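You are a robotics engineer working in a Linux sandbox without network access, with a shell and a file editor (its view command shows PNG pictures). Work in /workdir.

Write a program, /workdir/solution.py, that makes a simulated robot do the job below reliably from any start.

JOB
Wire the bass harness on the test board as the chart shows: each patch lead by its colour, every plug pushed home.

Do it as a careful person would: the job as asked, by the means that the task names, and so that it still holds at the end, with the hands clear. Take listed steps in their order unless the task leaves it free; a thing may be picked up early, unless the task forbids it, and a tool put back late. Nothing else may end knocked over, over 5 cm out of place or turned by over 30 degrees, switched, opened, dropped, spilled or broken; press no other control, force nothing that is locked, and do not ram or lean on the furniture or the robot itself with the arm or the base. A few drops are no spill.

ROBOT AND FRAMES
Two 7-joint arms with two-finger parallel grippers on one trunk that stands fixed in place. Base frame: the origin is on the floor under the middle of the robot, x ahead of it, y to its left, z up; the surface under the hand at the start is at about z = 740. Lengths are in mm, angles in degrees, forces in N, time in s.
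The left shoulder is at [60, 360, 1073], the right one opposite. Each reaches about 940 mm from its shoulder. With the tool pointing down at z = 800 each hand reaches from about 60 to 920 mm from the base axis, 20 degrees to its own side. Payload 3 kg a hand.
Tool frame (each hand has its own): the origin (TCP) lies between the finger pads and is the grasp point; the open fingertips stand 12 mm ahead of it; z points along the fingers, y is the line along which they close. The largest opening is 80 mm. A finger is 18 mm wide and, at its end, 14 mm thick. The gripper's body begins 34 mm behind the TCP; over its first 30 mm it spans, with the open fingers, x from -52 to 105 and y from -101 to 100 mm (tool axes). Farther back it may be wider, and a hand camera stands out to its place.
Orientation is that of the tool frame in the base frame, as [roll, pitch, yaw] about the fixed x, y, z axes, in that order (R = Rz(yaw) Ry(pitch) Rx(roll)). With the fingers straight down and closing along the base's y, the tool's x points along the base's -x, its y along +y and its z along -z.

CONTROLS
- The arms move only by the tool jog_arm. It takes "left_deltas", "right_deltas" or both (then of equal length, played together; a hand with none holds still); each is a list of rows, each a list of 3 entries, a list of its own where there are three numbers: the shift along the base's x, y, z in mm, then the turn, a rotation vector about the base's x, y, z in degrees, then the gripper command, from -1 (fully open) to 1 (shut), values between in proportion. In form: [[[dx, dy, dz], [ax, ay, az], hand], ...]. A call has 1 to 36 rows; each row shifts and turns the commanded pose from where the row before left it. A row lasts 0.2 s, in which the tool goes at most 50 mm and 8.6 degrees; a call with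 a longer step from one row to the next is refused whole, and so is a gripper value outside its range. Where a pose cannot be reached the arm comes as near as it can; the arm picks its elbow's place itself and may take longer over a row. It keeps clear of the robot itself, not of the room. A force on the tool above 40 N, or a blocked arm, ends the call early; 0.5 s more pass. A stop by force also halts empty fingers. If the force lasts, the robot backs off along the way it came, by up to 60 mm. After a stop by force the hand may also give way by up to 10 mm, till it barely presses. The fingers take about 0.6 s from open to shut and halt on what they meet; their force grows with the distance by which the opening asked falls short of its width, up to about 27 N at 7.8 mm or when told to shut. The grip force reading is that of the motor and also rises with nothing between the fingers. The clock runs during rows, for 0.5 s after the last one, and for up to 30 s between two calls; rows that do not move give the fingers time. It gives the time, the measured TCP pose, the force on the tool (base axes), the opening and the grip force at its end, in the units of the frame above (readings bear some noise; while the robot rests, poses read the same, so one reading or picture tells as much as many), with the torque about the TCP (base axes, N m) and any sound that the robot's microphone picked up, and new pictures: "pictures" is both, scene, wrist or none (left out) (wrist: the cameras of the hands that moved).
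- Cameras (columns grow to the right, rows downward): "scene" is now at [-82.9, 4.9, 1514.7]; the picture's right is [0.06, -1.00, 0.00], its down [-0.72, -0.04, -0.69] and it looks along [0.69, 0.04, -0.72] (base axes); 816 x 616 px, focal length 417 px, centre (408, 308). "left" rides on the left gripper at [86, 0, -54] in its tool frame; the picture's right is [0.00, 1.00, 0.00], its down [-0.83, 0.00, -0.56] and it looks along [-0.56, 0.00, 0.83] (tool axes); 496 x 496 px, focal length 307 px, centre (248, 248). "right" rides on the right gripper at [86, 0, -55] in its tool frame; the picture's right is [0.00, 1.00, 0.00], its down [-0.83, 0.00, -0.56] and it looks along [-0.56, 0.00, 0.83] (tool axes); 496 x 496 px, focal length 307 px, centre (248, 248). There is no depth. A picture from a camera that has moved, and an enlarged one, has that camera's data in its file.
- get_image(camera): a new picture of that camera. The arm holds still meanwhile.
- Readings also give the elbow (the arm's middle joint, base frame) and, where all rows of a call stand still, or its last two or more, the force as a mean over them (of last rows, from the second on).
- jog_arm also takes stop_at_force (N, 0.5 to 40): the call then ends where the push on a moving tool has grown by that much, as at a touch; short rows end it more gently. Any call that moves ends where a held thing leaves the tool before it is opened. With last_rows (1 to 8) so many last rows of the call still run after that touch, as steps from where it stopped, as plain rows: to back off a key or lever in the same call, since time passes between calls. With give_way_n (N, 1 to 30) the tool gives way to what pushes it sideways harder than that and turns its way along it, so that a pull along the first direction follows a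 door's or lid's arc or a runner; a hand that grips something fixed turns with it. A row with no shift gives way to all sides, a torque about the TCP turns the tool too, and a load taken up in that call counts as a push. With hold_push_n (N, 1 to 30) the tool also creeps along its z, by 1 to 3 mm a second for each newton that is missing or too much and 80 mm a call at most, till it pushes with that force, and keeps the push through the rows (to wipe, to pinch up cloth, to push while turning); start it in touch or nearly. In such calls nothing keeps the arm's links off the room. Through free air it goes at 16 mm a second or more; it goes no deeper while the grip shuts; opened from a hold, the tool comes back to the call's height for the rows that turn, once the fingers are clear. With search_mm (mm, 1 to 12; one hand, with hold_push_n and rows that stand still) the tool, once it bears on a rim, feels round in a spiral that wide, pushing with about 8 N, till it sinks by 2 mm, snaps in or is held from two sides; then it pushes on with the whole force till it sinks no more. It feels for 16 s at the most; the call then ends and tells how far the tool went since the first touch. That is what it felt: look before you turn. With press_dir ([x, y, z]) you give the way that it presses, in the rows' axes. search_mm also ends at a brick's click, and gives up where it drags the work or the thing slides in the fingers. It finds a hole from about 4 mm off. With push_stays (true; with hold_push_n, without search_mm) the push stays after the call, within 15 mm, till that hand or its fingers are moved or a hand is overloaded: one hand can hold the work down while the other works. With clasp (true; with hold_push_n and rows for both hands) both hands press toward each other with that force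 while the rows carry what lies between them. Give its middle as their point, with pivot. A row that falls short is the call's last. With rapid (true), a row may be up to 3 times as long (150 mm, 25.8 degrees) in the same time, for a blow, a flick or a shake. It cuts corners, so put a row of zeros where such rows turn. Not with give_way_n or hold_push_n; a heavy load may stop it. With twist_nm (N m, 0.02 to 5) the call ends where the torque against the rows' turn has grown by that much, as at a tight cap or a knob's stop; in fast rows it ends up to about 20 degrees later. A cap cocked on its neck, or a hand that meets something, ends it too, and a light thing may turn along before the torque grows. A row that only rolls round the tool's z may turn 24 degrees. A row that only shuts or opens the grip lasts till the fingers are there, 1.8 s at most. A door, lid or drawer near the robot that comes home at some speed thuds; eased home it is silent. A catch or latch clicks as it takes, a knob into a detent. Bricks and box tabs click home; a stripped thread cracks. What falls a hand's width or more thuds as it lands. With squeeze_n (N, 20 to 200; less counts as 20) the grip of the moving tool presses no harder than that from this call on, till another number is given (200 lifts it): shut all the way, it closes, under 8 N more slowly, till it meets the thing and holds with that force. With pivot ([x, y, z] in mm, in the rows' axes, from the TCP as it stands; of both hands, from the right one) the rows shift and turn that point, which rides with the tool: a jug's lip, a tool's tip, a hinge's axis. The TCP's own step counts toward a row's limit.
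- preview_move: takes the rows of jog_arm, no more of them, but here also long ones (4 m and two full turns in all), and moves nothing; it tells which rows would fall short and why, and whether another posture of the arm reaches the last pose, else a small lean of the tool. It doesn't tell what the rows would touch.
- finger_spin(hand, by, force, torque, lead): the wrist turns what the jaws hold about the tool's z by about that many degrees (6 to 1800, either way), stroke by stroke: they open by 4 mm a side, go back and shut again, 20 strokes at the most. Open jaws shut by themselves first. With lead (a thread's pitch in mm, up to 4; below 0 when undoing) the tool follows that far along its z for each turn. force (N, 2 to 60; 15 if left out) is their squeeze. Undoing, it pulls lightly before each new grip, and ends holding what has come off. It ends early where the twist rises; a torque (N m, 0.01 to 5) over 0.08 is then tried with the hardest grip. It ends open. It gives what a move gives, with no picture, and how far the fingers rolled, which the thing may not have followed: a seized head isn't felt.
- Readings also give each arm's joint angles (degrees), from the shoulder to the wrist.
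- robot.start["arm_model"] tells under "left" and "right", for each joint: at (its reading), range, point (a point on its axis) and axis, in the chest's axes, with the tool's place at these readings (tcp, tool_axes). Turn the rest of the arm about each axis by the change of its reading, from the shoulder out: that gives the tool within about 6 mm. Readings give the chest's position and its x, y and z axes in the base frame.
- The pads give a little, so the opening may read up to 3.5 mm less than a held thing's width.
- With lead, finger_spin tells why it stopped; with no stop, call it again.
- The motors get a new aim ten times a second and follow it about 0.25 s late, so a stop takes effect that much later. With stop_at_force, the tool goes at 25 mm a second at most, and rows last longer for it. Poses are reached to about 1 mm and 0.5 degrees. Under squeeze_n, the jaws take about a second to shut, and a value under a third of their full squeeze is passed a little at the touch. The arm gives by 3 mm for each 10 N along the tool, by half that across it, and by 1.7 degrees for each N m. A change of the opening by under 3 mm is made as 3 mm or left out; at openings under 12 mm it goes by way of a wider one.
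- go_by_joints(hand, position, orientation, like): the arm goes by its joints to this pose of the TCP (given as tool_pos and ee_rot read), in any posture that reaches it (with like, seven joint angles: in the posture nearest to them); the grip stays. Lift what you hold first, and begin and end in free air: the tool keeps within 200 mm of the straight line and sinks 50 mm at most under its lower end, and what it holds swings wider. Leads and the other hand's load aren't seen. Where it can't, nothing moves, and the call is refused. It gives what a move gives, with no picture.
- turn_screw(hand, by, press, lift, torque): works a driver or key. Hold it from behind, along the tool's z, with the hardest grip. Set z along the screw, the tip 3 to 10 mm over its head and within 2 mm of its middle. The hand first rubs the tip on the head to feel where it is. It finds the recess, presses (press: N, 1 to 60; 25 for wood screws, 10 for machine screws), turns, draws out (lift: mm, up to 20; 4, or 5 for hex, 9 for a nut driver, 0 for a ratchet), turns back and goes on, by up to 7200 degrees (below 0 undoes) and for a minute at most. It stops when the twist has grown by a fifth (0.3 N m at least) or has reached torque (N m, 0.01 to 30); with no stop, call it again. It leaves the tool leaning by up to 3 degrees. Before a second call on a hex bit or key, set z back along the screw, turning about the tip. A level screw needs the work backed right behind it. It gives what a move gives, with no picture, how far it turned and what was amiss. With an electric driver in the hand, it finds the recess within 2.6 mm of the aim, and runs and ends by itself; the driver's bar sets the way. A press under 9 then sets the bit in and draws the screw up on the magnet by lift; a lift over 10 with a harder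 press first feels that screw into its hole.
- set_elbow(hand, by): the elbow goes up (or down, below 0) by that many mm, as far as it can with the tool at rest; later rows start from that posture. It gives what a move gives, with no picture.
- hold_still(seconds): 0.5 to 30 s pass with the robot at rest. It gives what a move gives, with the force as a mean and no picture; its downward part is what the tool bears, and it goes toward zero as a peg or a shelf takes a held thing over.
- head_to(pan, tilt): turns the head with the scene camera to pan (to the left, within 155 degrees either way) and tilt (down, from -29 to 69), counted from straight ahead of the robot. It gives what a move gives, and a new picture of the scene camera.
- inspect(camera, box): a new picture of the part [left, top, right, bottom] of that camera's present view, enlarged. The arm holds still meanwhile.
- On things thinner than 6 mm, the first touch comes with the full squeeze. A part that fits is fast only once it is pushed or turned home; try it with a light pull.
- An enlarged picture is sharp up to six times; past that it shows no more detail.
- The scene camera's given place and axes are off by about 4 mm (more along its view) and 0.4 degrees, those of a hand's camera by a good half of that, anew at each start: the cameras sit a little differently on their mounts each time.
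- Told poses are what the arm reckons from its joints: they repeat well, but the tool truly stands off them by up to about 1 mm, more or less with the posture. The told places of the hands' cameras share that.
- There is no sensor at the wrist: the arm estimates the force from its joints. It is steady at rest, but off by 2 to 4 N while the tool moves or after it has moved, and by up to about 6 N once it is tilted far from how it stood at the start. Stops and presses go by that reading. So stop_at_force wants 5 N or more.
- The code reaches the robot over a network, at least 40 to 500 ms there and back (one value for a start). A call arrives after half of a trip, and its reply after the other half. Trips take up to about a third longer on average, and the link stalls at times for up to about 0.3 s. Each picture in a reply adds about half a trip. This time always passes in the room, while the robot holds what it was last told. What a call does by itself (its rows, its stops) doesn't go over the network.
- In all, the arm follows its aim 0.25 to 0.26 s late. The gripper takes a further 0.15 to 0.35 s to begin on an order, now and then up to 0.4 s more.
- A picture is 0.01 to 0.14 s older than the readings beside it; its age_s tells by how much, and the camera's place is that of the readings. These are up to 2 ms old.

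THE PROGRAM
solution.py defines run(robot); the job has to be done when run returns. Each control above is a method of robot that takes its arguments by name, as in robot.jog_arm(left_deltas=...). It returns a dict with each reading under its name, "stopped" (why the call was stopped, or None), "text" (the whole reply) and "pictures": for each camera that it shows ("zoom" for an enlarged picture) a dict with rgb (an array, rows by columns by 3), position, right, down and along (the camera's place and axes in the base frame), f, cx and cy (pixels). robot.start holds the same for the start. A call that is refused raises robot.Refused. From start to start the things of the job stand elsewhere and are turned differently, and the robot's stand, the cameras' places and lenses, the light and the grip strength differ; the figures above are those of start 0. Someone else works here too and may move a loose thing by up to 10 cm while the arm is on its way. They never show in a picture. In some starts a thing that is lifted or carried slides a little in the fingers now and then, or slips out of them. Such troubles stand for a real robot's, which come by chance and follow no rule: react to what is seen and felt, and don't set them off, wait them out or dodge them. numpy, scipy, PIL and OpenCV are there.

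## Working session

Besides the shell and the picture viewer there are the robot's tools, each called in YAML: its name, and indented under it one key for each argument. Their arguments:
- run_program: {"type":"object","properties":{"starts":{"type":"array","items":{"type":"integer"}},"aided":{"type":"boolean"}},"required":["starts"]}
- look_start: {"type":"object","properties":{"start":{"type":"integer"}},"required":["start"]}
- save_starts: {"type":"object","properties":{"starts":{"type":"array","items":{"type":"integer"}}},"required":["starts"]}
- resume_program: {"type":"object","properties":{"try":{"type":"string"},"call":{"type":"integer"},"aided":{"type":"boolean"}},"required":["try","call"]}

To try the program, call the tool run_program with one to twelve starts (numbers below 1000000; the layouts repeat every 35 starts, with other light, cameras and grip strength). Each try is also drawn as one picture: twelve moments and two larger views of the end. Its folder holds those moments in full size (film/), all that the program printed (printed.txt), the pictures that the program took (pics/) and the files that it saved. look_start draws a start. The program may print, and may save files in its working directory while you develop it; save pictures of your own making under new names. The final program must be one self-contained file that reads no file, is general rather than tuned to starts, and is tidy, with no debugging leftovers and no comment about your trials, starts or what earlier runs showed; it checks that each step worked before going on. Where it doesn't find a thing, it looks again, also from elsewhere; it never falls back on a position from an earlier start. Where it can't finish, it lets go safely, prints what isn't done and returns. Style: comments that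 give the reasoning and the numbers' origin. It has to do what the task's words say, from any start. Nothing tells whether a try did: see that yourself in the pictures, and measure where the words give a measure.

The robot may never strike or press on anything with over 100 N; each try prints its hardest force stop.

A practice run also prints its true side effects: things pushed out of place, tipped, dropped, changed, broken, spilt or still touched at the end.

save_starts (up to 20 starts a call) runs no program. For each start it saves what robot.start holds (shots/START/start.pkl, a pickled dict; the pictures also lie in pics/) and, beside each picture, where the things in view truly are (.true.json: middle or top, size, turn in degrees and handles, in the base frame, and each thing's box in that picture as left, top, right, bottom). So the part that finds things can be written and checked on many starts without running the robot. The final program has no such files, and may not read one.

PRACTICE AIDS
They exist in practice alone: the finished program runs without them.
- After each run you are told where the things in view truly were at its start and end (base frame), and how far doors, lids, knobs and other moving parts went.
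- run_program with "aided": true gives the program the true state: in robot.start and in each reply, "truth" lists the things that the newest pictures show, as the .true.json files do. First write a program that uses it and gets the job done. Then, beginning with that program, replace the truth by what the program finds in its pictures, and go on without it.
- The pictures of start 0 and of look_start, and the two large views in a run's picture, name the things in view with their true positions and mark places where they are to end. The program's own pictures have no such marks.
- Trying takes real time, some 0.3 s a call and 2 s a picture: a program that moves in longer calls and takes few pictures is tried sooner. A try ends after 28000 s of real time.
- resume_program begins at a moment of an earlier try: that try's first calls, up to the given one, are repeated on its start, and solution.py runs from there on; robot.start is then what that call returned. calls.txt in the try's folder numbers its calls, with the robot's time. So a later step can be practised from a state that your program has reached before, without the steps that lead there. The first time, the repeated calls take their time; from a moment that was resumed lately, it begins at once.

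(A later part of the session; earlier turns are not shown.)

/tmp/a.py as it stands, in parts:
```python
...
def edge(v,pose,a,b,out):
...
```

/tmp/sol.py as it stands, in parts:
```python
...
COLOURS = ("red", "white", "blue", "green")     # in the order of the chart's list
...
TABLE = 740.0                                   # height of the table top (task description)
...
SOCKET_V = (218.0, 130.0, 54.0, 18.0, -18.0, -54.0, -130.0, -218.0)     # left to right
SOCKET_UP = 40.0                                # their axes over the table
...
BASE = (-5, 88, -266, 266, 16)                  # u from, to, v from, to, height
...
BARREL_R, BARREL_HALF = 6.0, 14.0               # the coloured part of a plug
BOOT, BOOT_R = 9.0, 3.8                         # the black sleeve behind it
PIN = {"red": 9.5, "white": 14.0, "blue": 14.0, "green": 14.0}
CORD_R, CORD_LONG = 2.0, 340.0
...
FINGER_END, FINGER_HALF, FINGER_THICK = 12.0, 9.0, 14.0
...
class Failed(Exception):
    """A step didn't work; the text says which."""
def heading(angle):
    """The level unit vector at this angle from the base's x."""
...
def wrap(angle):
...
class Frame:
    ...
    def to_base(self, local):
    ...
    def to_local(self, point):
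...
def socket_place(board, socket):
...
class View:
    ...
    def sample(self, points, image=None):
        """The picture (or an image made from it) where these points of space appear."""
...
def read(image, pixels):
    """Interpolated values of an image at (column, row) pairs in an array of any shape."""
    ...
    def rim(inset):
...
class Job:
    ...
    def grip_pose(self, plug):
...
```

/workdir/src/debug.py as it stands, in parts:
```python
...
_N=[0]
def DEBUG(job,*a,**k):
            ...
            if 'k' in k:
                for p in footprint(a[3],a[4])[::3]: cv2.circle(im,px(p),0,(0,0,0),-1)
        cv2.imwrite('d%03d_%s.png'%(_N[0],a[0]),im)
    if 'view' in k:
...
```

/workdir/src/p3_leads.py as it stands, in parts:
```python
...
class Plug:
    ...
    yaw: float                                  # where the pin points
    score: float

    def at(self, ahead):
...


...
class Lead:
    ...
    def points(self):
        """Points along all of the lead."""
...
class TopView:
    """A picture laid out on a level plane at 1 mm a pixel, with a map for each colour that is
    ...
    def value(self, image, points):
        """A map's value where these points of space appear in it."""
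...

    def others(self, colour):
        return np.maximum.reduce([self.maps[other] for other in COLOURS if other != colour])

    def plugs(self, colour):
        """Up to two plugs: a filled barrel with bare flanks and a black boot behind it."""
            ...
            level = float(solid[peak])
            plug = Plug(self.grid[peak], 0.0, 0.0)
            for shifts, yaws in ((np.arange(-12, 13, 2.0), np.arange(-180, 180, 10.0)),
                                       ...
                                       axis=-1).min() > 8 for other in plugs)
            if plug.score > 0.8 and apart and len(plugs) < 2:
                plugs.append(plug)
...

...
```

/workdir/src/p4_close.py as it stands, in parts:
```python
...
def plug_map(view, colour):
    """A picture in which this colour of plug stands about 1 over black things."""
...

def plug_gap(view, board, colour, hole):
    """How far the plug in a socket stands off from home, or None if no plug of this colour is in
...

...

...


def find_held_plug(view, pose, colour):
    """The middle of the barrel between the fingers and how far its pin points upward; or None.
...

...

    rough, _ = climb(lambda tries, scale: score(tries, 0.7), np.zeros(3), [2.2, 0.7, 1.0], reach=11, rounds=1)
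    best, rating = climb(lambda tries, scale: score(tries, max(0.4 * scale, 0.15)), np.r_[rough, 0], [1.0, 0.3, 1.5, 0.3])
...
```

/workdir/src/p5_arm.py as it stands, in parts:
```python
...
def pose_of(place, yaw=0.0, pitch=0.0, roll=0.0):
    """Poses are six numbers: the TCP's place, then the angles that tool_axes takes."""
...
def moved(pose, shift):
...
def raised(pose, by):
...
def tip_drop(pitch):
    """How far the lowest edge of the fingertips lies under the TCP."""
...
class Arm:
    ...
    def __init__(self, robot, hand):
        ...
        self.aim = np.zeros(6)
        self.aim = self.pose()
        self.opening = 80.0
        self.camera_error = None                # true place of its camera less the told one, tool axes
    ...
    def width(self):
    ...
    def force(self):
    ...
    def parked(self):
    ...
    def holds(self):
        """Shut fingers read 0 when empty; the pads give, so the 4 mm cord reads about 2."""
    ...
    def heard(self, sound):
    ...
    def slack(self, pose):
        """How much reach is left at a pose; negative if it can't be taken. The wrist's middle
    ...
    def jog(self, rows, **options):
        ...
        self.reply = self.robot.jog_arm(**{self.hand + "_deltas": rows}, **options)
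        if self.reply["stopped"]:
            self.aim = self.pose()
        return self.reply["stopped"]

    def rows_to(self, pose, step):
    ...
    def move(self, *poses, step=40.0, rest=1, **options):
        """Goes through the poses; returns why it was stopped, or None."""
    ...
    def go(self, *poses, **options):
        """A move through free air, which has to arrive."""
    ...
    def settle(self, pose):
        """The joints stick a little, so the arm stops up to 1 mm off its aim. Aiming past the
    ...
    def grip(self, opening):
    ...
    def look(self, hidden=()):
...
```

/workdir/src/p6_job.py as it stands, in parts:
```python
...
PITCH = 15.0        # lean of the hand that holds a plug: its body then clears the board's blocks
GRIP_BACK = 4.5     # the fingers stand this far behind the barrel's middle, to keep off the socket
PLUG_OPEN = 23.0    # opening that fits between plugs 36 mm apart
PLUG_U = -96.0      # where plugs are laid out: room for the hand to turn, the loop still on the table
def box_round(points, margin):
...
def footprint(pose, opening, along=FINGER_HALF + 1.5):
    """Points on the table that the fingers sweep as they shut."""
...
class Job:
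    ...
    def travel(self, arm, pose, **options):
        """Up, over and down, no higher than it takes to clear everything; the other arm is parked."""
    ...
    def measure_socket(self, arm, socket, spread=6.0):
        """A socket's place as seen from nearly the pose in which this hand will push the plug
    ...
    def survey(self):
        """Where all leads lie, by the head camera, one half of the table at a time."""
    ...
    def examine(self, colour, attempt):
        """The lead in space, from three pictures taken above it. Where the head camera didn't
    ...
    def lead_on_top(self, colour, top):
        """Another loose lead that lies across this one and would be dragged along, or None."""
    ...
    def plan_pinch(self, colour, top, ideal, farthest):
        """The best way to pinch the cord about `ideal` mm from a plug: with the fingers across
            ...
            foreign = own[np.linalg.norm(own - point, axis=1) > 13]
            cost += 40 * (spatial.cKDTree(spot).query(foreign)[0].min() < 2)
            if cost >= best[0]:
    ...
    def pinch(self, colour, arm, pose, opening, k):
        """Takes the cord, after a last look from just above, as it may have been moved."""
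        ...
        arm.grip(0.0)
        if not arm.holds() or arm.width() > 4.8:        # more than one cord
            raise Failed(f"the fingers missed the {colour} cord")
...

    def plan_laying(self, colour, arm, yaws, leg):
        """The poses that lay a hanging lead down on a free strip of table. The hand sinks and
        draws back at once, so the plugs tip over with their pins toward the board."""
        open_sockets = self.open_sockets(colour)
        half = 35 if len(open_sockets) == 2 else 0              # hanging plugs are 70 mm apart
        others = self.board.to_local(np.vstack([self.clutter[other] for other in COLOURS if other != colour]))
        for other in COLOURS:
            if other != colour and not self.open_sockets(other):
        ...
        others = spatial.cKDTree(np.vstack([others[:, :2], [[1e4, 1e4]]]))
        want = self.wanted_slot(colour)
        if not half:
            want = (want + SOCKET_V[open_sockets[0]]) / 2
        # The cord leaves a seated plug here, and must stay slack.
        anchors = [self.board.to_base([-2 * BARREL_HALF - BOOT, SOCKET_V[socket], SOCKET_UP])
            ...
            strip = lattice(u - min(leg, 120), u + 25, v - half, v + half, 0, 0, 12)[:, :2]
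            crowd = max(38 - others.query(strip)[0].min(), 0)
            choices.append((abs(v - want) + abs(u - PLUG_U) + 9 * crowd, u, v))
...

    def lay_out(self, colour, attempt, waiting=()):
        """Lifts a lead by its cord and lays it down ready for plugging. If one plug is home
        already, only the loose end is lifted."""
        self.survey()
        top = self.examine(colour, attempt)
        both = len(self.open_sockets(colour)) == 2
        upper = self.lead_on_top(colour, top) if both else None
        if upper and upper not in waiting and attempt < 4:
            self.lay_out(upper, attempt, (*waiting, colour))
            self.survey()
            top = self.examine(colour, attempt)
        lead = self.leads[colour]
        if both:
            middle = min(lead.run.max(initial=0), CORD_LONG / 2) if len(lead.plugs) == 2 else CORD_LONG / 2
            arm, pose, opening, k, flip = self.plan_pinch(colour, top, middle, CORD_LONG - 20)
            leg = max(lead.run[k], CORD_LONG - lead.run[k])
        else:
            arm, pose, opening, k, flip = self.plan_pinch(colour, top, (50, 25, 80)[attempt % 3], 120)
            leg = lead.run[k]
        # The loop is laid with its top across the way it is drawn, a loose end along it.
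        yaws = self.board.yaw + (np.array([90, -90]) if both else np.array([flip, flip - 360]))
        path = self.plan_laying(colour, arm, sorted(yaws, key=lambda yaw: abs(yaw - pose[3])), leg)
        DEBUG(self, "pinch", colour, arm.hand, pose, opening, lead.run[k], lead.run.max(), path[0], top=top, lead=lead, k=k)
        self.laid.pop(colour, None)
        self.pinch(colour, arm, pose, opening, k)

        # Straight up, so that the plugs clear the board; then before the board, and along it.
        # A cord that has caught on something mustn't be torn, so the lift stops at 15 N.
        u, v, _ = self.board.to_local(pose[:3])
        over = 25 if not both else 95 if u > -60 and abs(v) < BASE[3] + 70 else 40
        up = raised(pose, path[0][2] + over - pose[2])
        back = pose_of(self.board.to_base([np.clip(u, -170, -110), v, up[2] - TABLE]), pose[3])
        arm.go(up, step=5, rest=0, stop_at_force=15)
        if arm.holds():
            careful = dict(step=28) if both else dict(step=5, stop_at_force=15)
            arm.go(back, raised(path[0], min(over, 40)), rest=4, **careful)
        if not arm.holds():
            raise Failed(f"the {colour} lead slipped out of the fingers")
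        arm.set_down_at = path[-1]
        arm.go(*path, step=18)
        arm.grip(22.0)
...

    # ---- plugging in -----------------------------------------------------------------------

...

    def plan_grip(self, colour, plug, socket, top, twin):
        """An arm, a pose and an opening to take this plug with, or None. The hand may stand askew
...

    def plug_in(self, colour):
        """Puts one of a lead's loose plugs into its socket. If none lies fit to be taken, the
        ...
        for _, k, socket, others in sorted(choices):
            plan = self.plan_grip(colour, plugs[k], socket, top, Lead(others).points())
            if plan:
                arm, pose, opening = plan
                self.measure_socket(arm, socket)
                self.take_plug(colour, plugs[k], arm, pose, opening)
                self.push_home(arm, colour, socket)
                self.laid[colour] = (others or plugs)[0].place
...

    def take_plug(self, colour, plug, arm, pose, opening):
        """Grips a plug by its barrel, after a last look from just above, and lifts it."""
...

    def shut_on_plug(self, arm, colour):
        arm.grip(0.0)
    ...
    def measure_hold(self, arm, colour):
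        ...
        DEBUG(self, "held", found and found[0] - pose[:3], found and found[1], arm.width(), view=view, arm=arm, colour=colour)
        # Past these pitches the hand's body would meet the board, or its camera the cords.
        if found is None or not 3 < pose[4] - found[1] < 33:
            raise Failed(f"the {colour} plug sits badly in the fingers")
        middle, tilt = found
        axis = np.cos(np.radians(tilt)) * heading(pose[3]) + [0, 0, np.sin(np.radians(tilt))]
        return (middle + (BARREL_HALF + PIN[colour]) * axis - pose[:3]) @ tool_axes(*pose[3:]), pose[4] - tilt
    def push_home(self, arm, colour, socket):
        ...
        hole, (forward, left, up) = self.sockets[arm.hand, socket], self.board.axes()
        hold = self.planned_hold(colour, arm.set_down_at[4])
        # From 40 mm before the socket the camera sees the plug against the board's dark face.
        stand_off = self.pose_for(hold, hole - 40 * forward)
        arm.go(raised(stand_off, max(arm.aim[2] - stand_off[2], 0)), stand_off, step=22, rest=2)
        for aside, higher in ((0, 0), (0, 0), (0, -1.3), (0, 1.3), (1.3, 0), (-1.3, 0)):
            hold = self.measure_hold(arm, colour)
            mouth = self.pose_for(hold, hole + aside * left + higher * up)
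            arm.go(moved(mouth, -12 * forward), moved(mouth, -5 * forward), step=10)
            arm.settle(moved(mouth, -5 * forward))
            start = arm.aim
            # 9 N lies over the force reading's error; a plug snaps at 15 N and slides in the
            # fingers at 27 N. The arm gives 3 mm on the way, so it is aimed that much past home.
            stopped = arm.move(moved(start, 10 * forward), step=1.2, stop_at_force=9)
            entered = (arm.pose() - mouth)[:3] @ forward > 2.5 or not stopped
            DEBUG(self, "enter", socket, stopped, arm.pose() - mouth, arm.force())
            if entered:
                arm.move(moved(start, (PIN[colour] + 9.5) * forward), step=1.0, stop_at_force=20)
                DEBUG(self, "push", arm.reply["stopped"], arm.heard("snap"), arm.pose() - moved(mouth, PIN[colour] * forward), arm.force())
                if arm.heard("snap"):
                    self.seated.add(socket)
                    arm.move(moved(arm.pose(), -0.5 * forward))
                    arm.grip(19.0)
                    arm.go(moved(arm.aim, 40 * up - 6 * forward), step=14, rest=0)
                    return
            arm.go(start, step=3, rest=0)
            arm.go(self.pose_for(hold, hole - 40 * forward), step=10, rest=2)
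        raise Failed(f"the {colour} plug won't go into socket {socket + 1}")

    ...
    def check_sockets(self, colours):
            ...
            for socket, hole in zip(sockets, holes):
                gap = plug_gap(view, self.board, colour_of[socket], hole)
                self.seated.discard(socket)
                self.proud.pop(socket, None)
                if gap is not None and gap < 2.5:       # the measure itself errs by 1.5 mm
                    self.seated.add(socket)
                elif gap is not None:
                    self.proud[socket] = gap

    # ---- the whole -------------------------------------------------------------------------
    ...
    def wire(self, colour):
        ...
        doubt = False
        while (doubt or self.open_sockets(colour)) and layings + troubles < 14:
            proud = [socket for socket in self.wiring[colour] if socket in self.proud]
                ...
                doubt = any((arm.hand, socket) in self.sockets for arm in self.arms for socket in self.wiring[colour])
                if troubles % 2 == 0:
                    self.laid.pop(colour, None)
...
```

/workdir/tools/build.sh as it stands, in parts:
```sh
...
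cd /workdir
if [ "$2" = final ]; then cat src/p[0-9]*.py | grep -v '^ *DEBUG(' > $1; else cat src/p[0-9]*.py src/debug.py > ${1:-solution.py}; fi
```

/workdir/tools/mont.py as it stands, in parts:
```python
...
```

View /workdir/v/a.png

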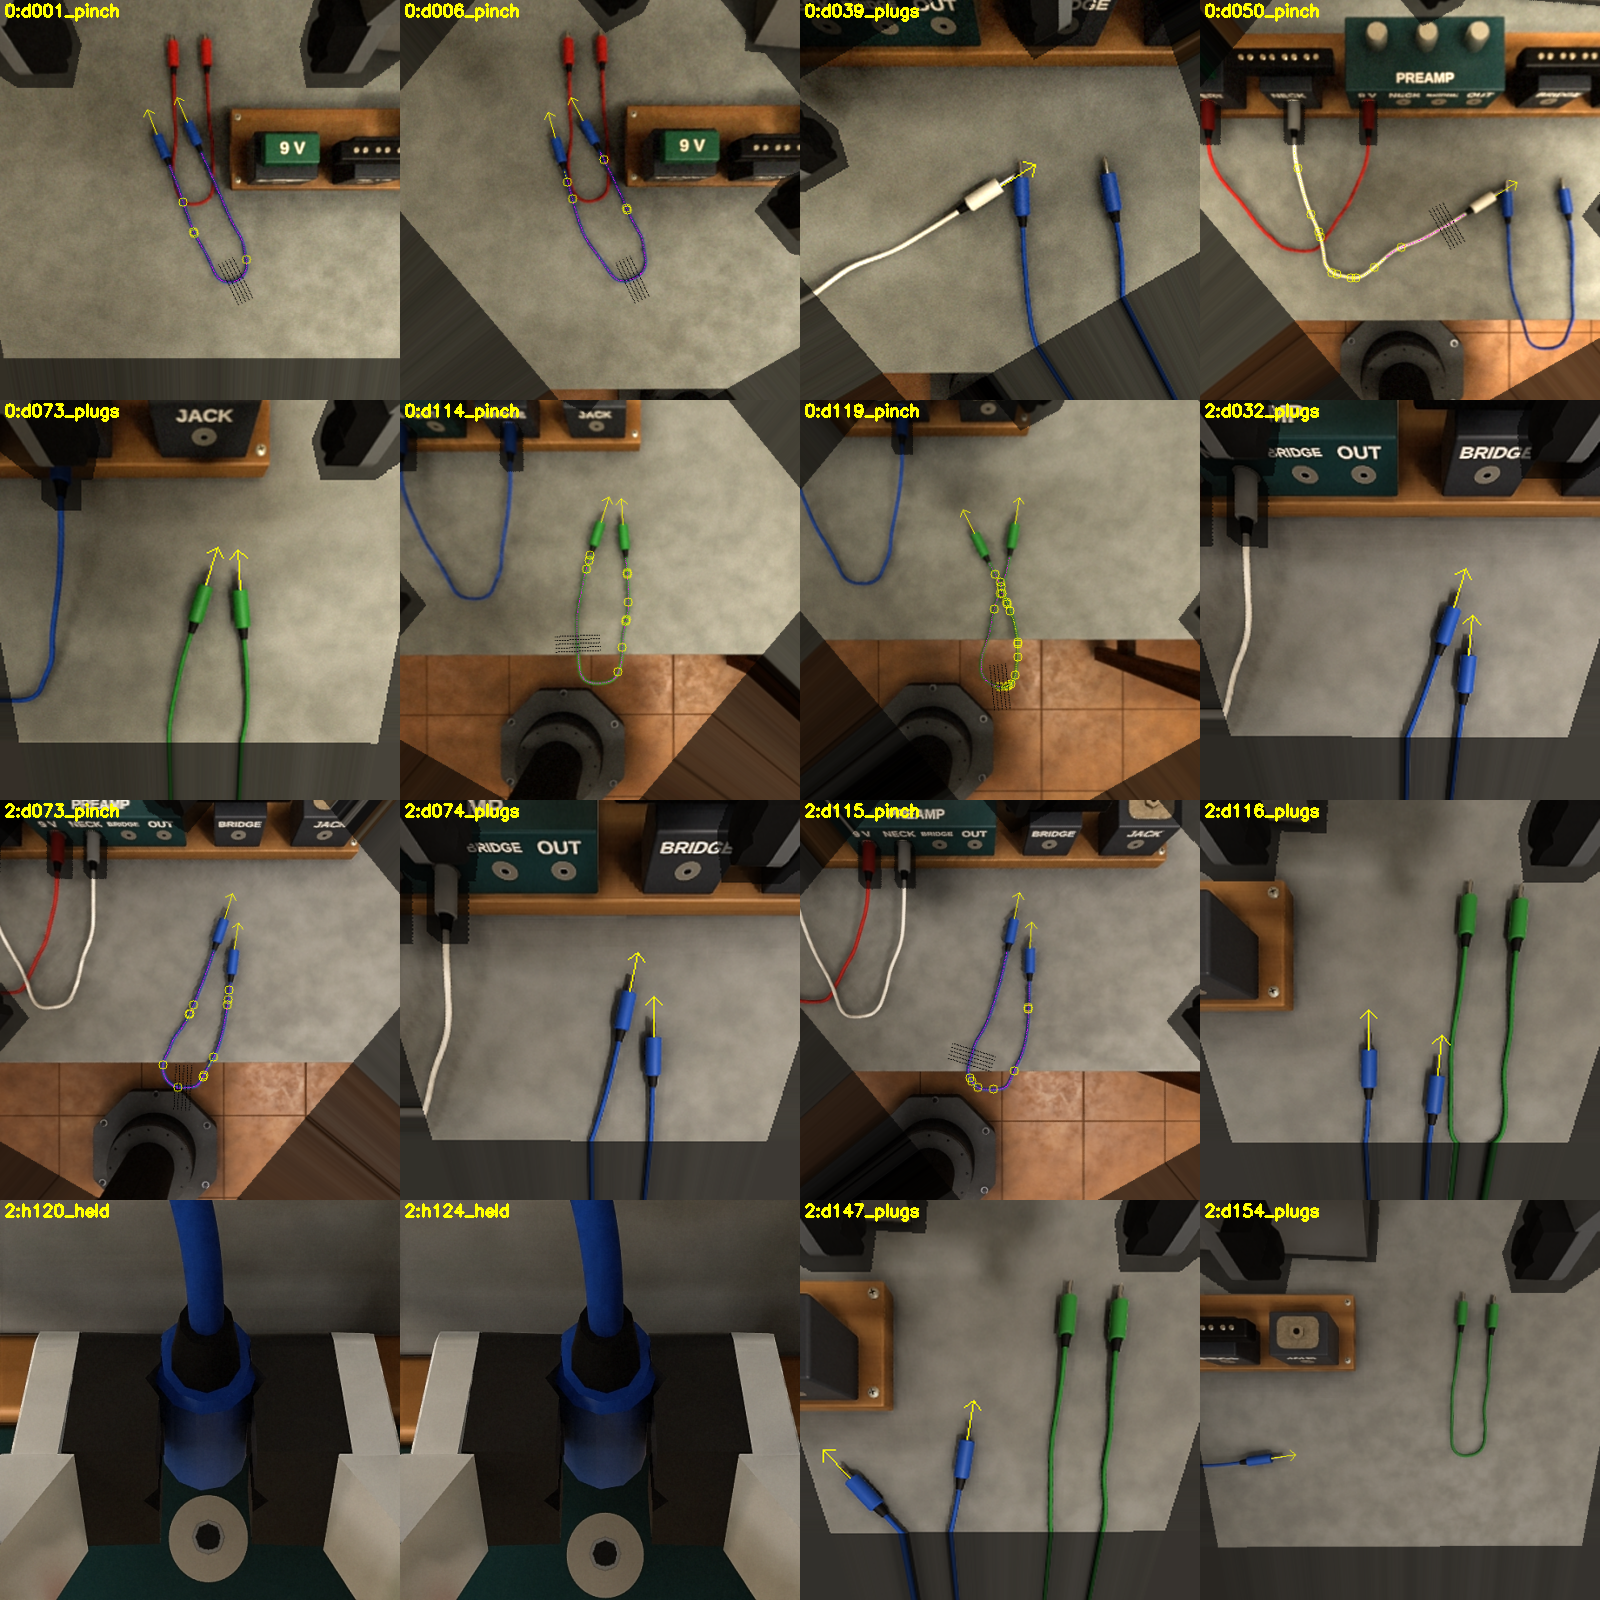

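```bash
cd /workdir; sed -n '67,73p;93,100p;118,147p' runs/018_start12/log.txt | cut -c1-140; python3 tools/dv.py 4 400 18_12:44,45,49,56,67,71,98,121,132,133,148,149 18_19:45,46,63,21
```

```text
67 t508 plugs green [-105.7, -171.8, -10.0, 11.4] [-99.7, -251.5, -16.0, 11.5]
68 t508 grip? 0 15.0 0 False 25.7 263.2
69 t511 hover 10.6 [-0.1, -0.5, -0.0]
70    fit [0.5, -1.0, -1.1, 0.3] 0.8
71 t521 held [1.9, 0.2, -9.0] 0.5 10.0
72 t527 enter 7 None [5.4, 0.2, 0.1, 0.2, -0.1, 0.1] [-0.8, 0.4, -1.7]
73 t531 push None False [1.0, -0.2, -1.3, -0.0, -0.3, 0.0] [-14.0, -1.9, -0.6]
93 t605 push None False [1.1, 1.0, -0.9, 0.1, -0.8, 0.2] [-12.5, 2.6, -1.0]
94 t608 TROUBLE the right arm didn't reach its aim
95 t620 check [5, 7]
96    gap green 11.8 -0.10000000149011612
97    gap green 8.8 -0.0
98 t623 plugs green [-91.8, -148.9, 14.0, 11.3] [-101.2, -250.7, -16.0, 11.5]
99 t623 grip? 0 15.0 0 False 25.7 262.9
100 t626 hover 10.7 [0.0, 0.0, 0.0]
118 t694 held [3.1, 0.3, -7.9] -1.2 10.0
119 t699 enter 7 None [5.5, -0.7, -0.4, -0.2, -0.5, -0.4] [-5.4, -1.0, -2.1]
120 t702 push None True [4.0, -1.6, -1.0, -0.3, -0.6, -0.4] [-10.3, -2.5, -0.1]
121 t711 plugs green [-89.1, -141.4, 24.0, 8.9]
122 t711 grip? 0 15.0 74 0 25.7 273.0
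123 t711 grip? -10 15.0 67 0 25.7 274.1
124 t711 grip? 10 15.0 87 0 23.8 270.6
125 t711 grip? 0 25.0 73 0 5.5 291.3
126 t711 grip? -20 15.0 60 0 25.7 273.8
127 t711 grip? 20 15.0 98 0 11.3 267.0
128 t711 grip? -10 25.0 67 0 5.5 292.5
129 t711 grip? 10 25.0 86 0 5.5 288.3
130 t711 grip? -20 25.0 59 0 5.5 288.6
131 t711 grip? 20 25.0 97 0 5.5 283.3
132 t724 pinch green right [557.1, -272.8, 752.0, 36.2, 0.0, 0.0] 22.0 24.6 321.1 [603.3, -303.0, 804.6, -0.5, 0.0, 0.0]
133 t750 plugs green [-82.3, -155.9, 22.0, 8.5]
134 t750 grip? 0 15.0 75 0 25.7 269.4
135 t750 grip? -10 15.0 68 0 25.7 270.4
136 t750 grip? 10 15.0 83 0 19.8 267.0
137 t750 grip? 0 25.0 76 0 5.5 287.7
138 t750 grip? -20 15.0 61 0 25.7 270.0
139 t750 grip? 20 15.0 80 0 6.9 263.4
140 t750 grip? -10 25.0 66 0 5.5 288.9
141 t750 grip? 10 25.0 82 0 5.5 284.8
142 t750 grip? -20 25.0 64 0 5.5 286.9
143 t750 grip? 20 25.0 83 0 5.5 279.9
144 t759 TROUBLE the green lead is nowhere to be seen
145 t765 check [5, 7]
146    gap green 1.5 -0.10000000149011612
147    gap green -4.0 11.399999618530273
```

View /workdir/v/a.png

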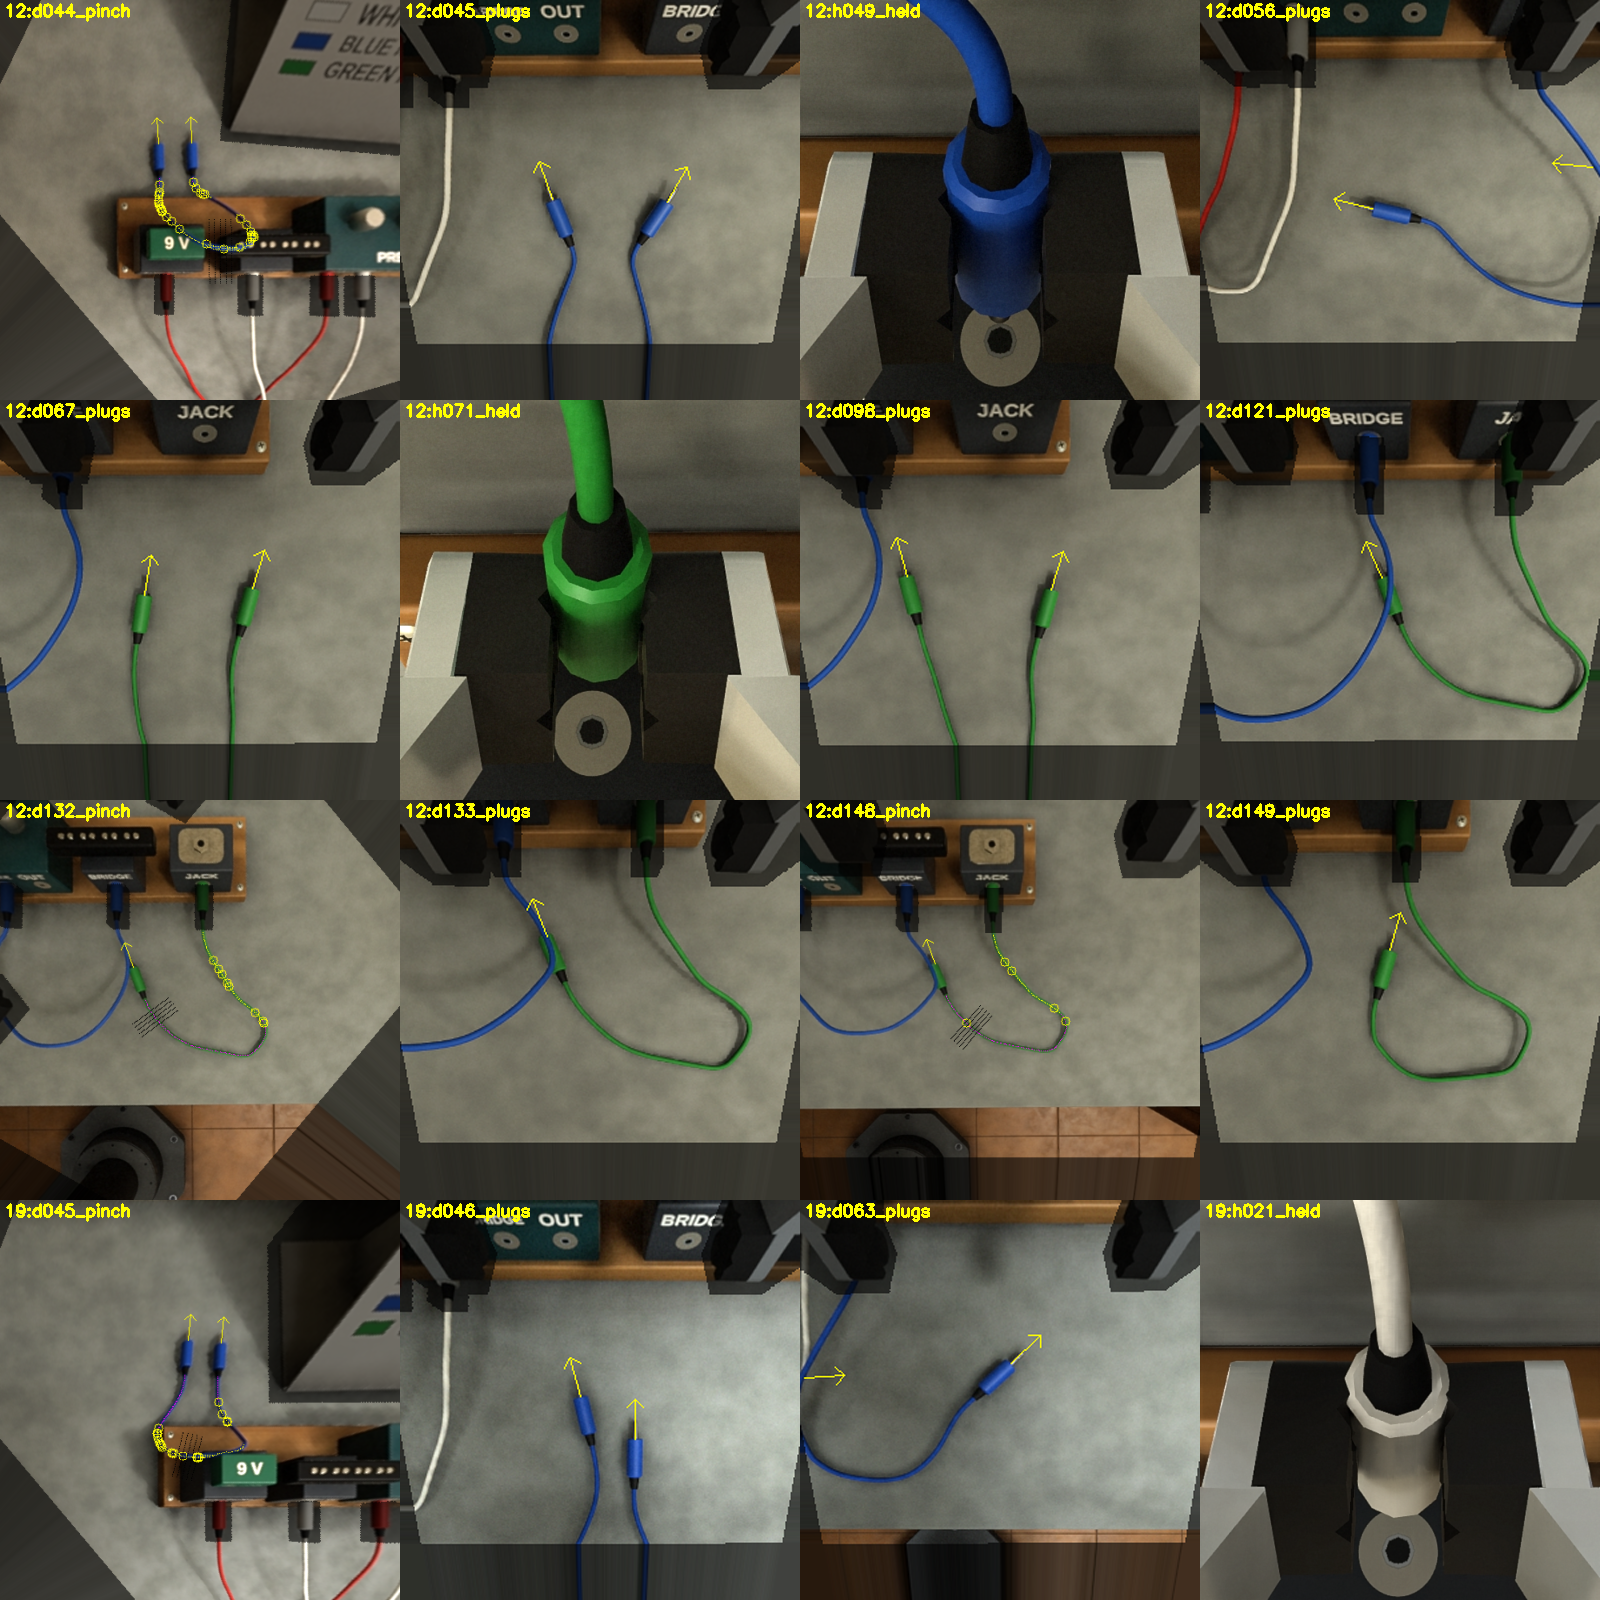

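```bash
cd /workdir; python3 - <<'E'
import re
def sub(p,a,b,n=1):
    s=open(p).read(); assert s.count(a)>=1,(p,a); open(p,'w').write(s.replace(a,b))
def between(p,a,b,new):
    s=open(p).read(); i=s.index(a); j=s.index(b,i) if b else len(s); open(p,'w').write(s[:i]+new+s[j:])

# --- plugs only where the whole of them is in view
sub('src/p3_leads.py','''            if plug.score > 0.8 and apart and len(plugs) < 2:''','''            if plug.score > 0.8 and apart and len(plugs) < 2 and self.holds(plug.at(np.array([-21.0, 0, 12]))):''')
sub('src/p3_leads.py','''    def others(self, colour):''','''    def holds(self, points):
        """Whether all these points lie well inside the plane's part that was laid out."""
        return ((points > self.grid[8, 8]) & (points < self.grid[-9, -9]))[:, :2].all()

    def others(self, colour):''')

between('src/p4_close.py','def plug_gap(','def find_held_plug(','''def barrel_shift(view, colour, plug, low, high):
    """How far a plug lies ahead of where it is thought to be (between low and high), or None if
    it isn't there. Seen from above or behind, the step from the barrel to the black boot tells."""
    image, shifts = plug_map(view, colour), np.arange(low, high, 0.25)

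    def level(steps):
        return view.sample(plug.at(shifts[:, None] + steps - BARREL_HALF) + [0, 0, BOOT_R - 0.5], image).mean(1)

    boot = level(-np.arange(0.5, 4, 0.5))
    best = (level(np.arange(0.5, 4, 0.5)) - boot).argmax()
    DEBUG(None, "shift", colour, shifts[best], int((level(np.arange(1.0, 18)) - boot)[best] * 100))
    return shifts[best] if (level(np.arange(1.0, 18)) - boot)[best] > 0.4 else None


''')
sub('src/p4_close.py','[2.2, 0.7, 1.0], reach=11, rounds=1)','[1.8, 0.7, 0.8], reach=9, rounds=1)')

J='src/p6_job.py'
sub(J,"GRIP_BACK = 4.5 ","GRIP_BACK = 3.0 ")
sub(J,'''                gap = plug_gap(view, self.board, colour_of[socket], hole)
                self.seated.discard(socket)
                self.proud.pop(socket, None)
                if gap is not None and gap < 2.5:       # the measure itself errs by 1.5 mm
                    self.seated.add(socket)
                elif gap is not None:
                    self.proud[socket] = gap
''','''                home = Plug(hole - BARREL_HALF * heading(self.board.yaw), self.board.yaw)
                shift = barrel_shift(view, colour_of[socket], home, 1 - PIN[colour_of[socket]], 6)
                self.seated.discard(socket)
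                self.proud.pop(socket, None)
                if shift is not None and shift > -2.5:  # the measure itself errs by 1.5 mm
                    self.seated.add(socket)
                elif shift is not None:
                    self.proud[socket] = -shift
''')
sub('src/p3_leads.py','    score: float\n','    score: float = 0.0\n')
sub('src/p3_leads.py','plug = Plug(self.grid[peak], 0.0, 0.0)','plug = Plug(self.grid[peak], 0.0)')

between(J,'    def plan_grip(','    def plug_in(','''    def grip_pose(self, plug, askew, pitch):
        """The fingertips stand on the table, with the pads on the barrel at any pitch."""
        back = GRIP_BACK + 9 * (np.sin(np.radians(pitch)) - np.sin(np.radians(PITCH)))
        place = plug.place - back * heading(plug.yaw + askew)
        return pose_of([*place[:2], TABLE + tip_drop(pitch)], plug.yaw + askew, pitch)

    def plan_grip(self, colour, plug, socket, top, twins):
        """An arm, an opening, an angle askew and a pitch to take this plug with, or None. The hand
        may stand askew to keep its body off the board, as the fingers turn the light plug straight."""
        at_socket = pose_of(socket_place(self.board, socket), self.board.yaw, PITCH)
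        strangers = top.others(colour)
        ways = itertools.product((0, -10, 10, -20, 20), (PITCH, PITCH + 8), (PLUG_OPEN, 17.0))
        for askew, pitch, opening in sorted(ways, key=lambda way: abs(way[0]) + 2 * way[1] - way[2]):
            pose, opening = self.grip_pose(plug, askew, pitch), opening + 0.35 * abs(askew)
            spot = footprint(pose, opening, FINGER_HALF + 2)
            beside = spot[abs((spot - plug.place) @ heading(plug.yaw + 90)) > BARREL_R + 4]
            crowd = (top.value(strangers, spot) > 0.6).sum() + (top.value(top.maps[colour], beside) > 0.6).sum()
            # The bare pin of the other plug shows in no colour's map.
            on_pin = any(spatial.cKDTree(spot).query(twin.at(np.arange(14.0, 28)))[0].min() < 2 for twin in twins)
            room = min(self.room(raised(pose, up), opening) for up in (0, 35, 70))
            arm = max(self.arms, key=lambda arm: min(arm.slack(at_socket), arm.slack(pose)) + 30 * (not arm.parked()))
            if crowd < 8 and not on_pin and room > 6 and arm.slack(pose) > 0:
                DEBUG(self, "grip", socket, arm.hand, askew, pitch, opening, crowd, room, arm.slack(pose))
                return arm, opening, askew, pitch
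        DEBUG(self, "no grip", socket, crowd, on_pin, room)
        return None

''')
sub(J,'''            plan = self.plan_grip(colour, plugs[k], socket, top, Lead(others).points())
            if plan:
                arm, pose, opening = plan
                self.measure_socket(arm, socket)
                self.take_plug(colour, plugs[k], arm, pose, opening)
                self.push_home(arm, colour, socket)''','''            plan = self.plan_grip(colour, plugs[k], socket, top, others)
            if plan:
                self.measure_socket(plan[0], socket)
                self.take_plug(colour, plugs[k], *plan)
                self.push_home(plan[0], colour, socket)''')
between(J,'    def take_plug(','    def shut_on_plug(','''    def take_plug(self, colour, plug, arm, opening, askew, pitch):
        """Grips a plug by its barrel and lifts it. A last look from just above makes its place
        exact, and tells if it has been moved meanwhile."""
        arm.opening = opening
        self.travel(arm, raised(self.grip_pose(plug, askew, pitch), 42), rest=2)
        view = arm.look()
        top = TopView(view, box_round([plug.place], 70), TABLE + BARREL_R)
        shifts = np.arange(-9, 9.1, 0.5)[:, None] * heading(plug.yaw + 90)
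        found = top.value(top.maps[colour], plug.at(np.arange(-10.0, 11, 4)) + shifts[:, None]).mean(1)
        aside = shifts[np.convolve(found, np.hanning(27), "same").argmax()]
        plug = Plug(plug.place + aside, plug.yaw)
        ahead = barrel_shift(view, colour, plug, -8, 8)
        DEBUG(self, "hover", aside, ahead, top=top)
        if ahead is None or abs(ahead) > 6 or np.linalg.norm(aside) > 4:
            raise Failed(f"the {colour} plug isn't where it was")
        self.touch_down(arm, self.grip_pose(Plug(plug.at(ahead), plug.yaw), askew, pitch))
        self.shut_on_plug(arm, colour)
        arm.go(raised(arm.aim, 15), step=8, rest=0)
        arm.go(raised(arm.aim, SOCKET_UP + 5), step=22, rest=0)

''')
sub(J,'''        # Past these pitches the hand's body would meet the board, or its camera the cords.
        if found is None or not 3 < pose[4] - found[1] < 33:
            raise Failed(f"the {colour} plug sits badly in the fingers")
        middle, tilt = found
''','''        middle, tilt = found or (pose[:3], 90.0)
        # Slid back, the fingers would meet the board too soon; slid forward, the pads hide the
        # rim. Past these pitches the hand's body would meet the board, or its camera the cords.
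        if not (-1.2 < (middle - pose[:3]) @ heading(pose[3]) < 7 and abs(tilt) < 12 and 3 < pose[4] - tilt < 33):
            raise Failed(f"the {colour} plug sits badly in the fingers")
''')
between(J,"        hold = self.planned_hold(colour, arm.set_down_at[4])","        raise Failed(f\"the {colour} plug won't go",'''        hold = self.planned_hold(colour, arm.set_down_at[4])
        # From here the camera sees the plug against the board's dark face, below the bright ring.
        stand_off = hole - 40 * forward - 6 * up
        pose = self.pose_for(hold, stand_off)
        arm.go(raised(pose, max(arm.aim[2] - pose[2], 0)), pose, step=22, rest=2)
        for aside, higher in ((0, 0), (0, 0), (0, 1.3), (0, -1.3), (1.3, 0), (-1.3, 0)):
            hold = self.measure_hold(arm, colour)
            mouth = self.pose_for(hold, hole + aside * left + higher * up)
            arm.go(moved(mouth, -12 * forward), moved(mouth, -4 * forward), step=10)
            arm.settle(moved(mouth, -4 * forward))
            start = arm.aim
            # Plugs snap at about 15 N and slide in the fingers at 27 N. The arm gives under
            # that push, so it is aimed 9 mm past home and stopped by the force.
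            arm.move(moved(start, (4 + PIN[colour] + 9) * forward), step=0.8, stop_at_force=22)
            DEBUG(self, "push", socket, bool(arm.reply["stopped"]), arm.heard("snap"), arm.pose() - moved(mouth, PIN[colour] * forward), arm.force())
            if arm.heard("snap"):
                self.seated.add(socket)
                arm.move(moved(arm.pose(), -0.5 * forward))
                arm.grip(19.0)
                arm.go(moved(arm.aim, -3 * forward), moved(arm.aim, 40 * up - 8 * forward), step=10, rest=0)
                return
            arm.go(start, step=3, rest=0)
            arm.go(self.pose_for(hold, stand_off), step=10, rest=2)
''')
# --- laying: one end or the whole
sub(J,'''    def plan_laying(self, colour, arm, yaws, leg):
        """The poses that lay a hanging lead down on a free strip of table. The hand sinks and
        draws back at once, so the plugs tip over with their pins toward the board."""
        open_sockets = self.open_sockets(colour)
        half = 35 if len(open_sockets) == 2 else 0              # hanging plugs are 70 mm apart
        others = self.board.to_local(np.vstack([self.clutter[other] for other in COLOURS if other != colour]))
''','''    def plan_laying(self, colour, arm, yaws, leg, want, half, beside=()):
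        """The poses that lay a hanging lead down on a free strip of table, `half` mm to each side
        of a v near the wanted one, and not on the plugs `beside` it. The hand sinks and draws
        back at once, so the plugs tip over with their pins toward the board."""
        others = self.board.to_local(np.vstack([self.clutter[other] for other in COLOURS if other != colour]
                                               + [plug.at(np.arange(-80.0, 28, 4)) for plug in beside]))
''')
sub(J,'''        want = self.wanted_slot(colour)
        if not half:
            want = (want + SOCKET_V[open_sockets[0]]) / 2
''','')
sub(J,"crowd = max(38 - others.query(strip)[0].min(), 0)","crowd = max((38 if half else 55) - others.query(strip)[0].min(), 0)")
between(J,'    def lay_out(','    # ---- plugging in ---','''    def lay_out(self, colour, attempt, waiting=()):
        """Brings a lead's loose plugs to where they can be taken: the whole lead by the middle of
        its cord, or one end alone if the other is home or the two have come to lie too close."""
        self.survey()
        top = self.examine(colour, attempt)
        sockets = self.open_sockets(colour)
        upper = self.lead_on_top(colour, top) if len(sockets) == 2 else None
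        if upper and upper not in waiting and attempt < 4:
            self.lay_out(upper, attempt, (*waiting, colour))
            self.survey()
            top = self.examine(colour, attempt)
        lead = self.leads[colour]
        DEBUG(self, "lead", colour, len(lead.plugs), len(lead.cord), lead.run.max(initial=0), top=top, lead=lead)
        ready = [plug for plug in lead.plugs if -160 < self.board.to_local(plug.place)[0] < -45
                 and abs(wrap(plug.yaw - self.board.yaw)) < 60]
        if len(sockets) == 1 or (len(ready) == 2 and attempt % 3):
            self.lay_end(colour, top, (50, 65, 85)[attempt % 3])
        else:
            self.lay_whole(colour, top)

    def lay_whole(self, colour, top):
        lead = self.leads[colour]
        middle = min(lead.run.max(initial=0), CORD_LONG / 2) if len(lead.plugs) == 2 else CORD_LONG / 2
        arm, pose, opening, k, _ = self.plan_pinch(colour, top, middle, CORD_LONG - 20)
        leg = max(lead.run[k], CORD_LONG - lead.run[k])
        # The top of the loop lies across the way it is drawn; the plugs hang 70 mm apart.
        yaws = sorted(self.board.yaw + np.array([90, -90]), key=lambda yaw: abs(yaw - pose[3]))
        path = self.plan_laying(colour, arm, yaws, leg, self.wanted_slot(colour), 35)
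        DEBUG(self, "pinch whole", arm.hand, pose, opening, lead.run[k], path[0], top=top, lead=lead, k=k)
        self.pinch(colour, arm, pose, opening, k)
        u, v, _ = self.board.to_local(pose[:3])
        self.carry(colour, arm, path, 95 if u > -60 and abs(v) < BASE[3] + 70 else 55, step=28)
        self.laid[colour] = path[-1][:3] + leg * heading(self.board.yaw)

    def lay_end(self, colour, top, ideal):
        lead = self.leads[colour]
        arm, pose, opening, k, flip = self.plan_pinch(colour, top, ideal, 120)
        leg = lead.run[k]
        own, *beside = sorted(lead.plugs, key=lambda plug: np.linalg.norm(plug.at(-BARREL_HALF - BOOT - leg) - lead.cord[k]))
        want = (self.wanted_slot(colour) + SOCKET_V[self.open_sockets(colour)[0]]) / 2
        if beside:
            want = self.board.to_local(2 * lead.cord[k] - beside[0].at(-BARREL_HALF - BOOT - leg))[1]
        yaws = sorted(self.board.yaw + np.array([flip, flip - 360]), key=lambda yaw: abs(yaw - pose[3]))
        path = self.plan_laying(colour, arm, yaws, leg, want, 0, beside)
        DEBUG(self, "pinch end", arm.hand, pose, opening, lead.run[k], path[0], top=top, lead=lead, k=k)
        self.pinch(colour, arm, pose, opening, k)
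        self.carry(colour, arm, path, 30, step=5, stop_at_force=15)
        self.laid[colour] = np.mean([path[-1][:3] + leg * heading(self.board.yaw)] + [plug.place for plug in beside], 0)

    def carry(self, colour, arm, path, over, **pace):
        """Takes the pinched cord straight up till the plugs hang `over` the table, then before the
        board and along it, and lays it down. Should it slip, it falls far from the table's edge.
        A cord that has caught on something mustn't be torn, so the lift stops at 15 N."""
        self.laid.pop(colour, None)
        up = raised(arm.aim, path[0][2] + over - arm.aim[2])
        front = pose_of(self.board.to_base([PLUG_U + 11, *self.board.to_local(up[:3])[1:]]), up[3])
        if self.board.to_local(path[0][:3])[0] > -50 and abs(up[1] - path[0][1]) < 150:
            front = up
        arm.go(up, step=5, rest=0, stop_at_force=15)
        if arm.holds():
            arm.go(front, raised(path[0], min(over, 55)), rest=4, **pace)
        if not arm.holds():
            raise Failed(f"the {colour} lead slipped out of the fingers")
        arm.set_down_at = path[-1]
        arm.go(*path, step=18)
        arm.grip(22.0)
        arm.go(raised(arm.aim, 60), step=20, rest=0)

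''')
sub(J,'''        if self.board.to_local(path[0][:3])[0] > -50 and abs(up[1] - path[0][1]) < 150:
            front = up
''','')
sub(J,"        own, *beside = sorted(lead.plugs, key=lambda plug: np.linalg.norm(plug.at(-BARREL_HALF - BOOT - leg) - lead.cord[k]))","        beside = sorted(lead.plugs, key=lambda plug: np.linalg.norm(plug.at(-BARREL_HALF - BOOT - leg) - lead.cord[k]))[1:]")
sub(J,"cost += 40 * (spatial.cKDTree(spot).query(foreign)[0].min() < 2)","cost += 40 * (spatial.cKDTree(footprint(pose, opening, FINGER_HALF)).query(foreign)[0].min(initial=9) < 1.2)")
sub(J,"if troubles % 2 == 0:","if troubles % 3 == 0:")
sub(J,"layings + troubles < 14","layings + troubles < 18")
sub(J,'''        if not arm.holds() or arm.width() > 4.8:''','''        DEBUG(self, "pinched", arm.width(), arm.pose() - pose)
        if not arm.holds() or arm.width() > 4.8:''')
sub('src/p5_arm.py','''        if self.reply["stopped"]:
            self.aim = self.pose()
''','''        if self.reply["stopped"]:
            DEBUG(None, "stop", options.get("stop_at_force"), len(rows), self.reply["stopped"][15:75], self.reply["stopped"][75:135])
            self.aim = self.pose()
''')
sub('src/p5_arm.py','''                self.aim = self.pose()
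                raise Failed(f"the {self.hand} arm didn't''','''                DEBUG(None, "short", self.aim, self.pose(), self.force(), self.reply[self.hand + "_joint angles"])
                self.aim = self.pose()
                raise Failed(f"the {self.hand} arm didn't''')
sub('src/debug.py',"footprint(a[3],a[4])","footprint(a[2],a[3])")
sub('src/debug.py',"(_N[0],a[0]),im)","(_N[0],a[0].split()[0]),im)")
E
tools/build.sh; python3 -c "import solution"; cp solution.py /tmp/sol.py; python3 tools/dv.py 3 500 18_12:145,159,164; python3 tools/t_held.py 'runs/018_start*/h*held.pkl' | awk '{print $1,$2,$4,$6,$8,$10,$14}' | column -c 200
```

```text
bash: column: command not found
```

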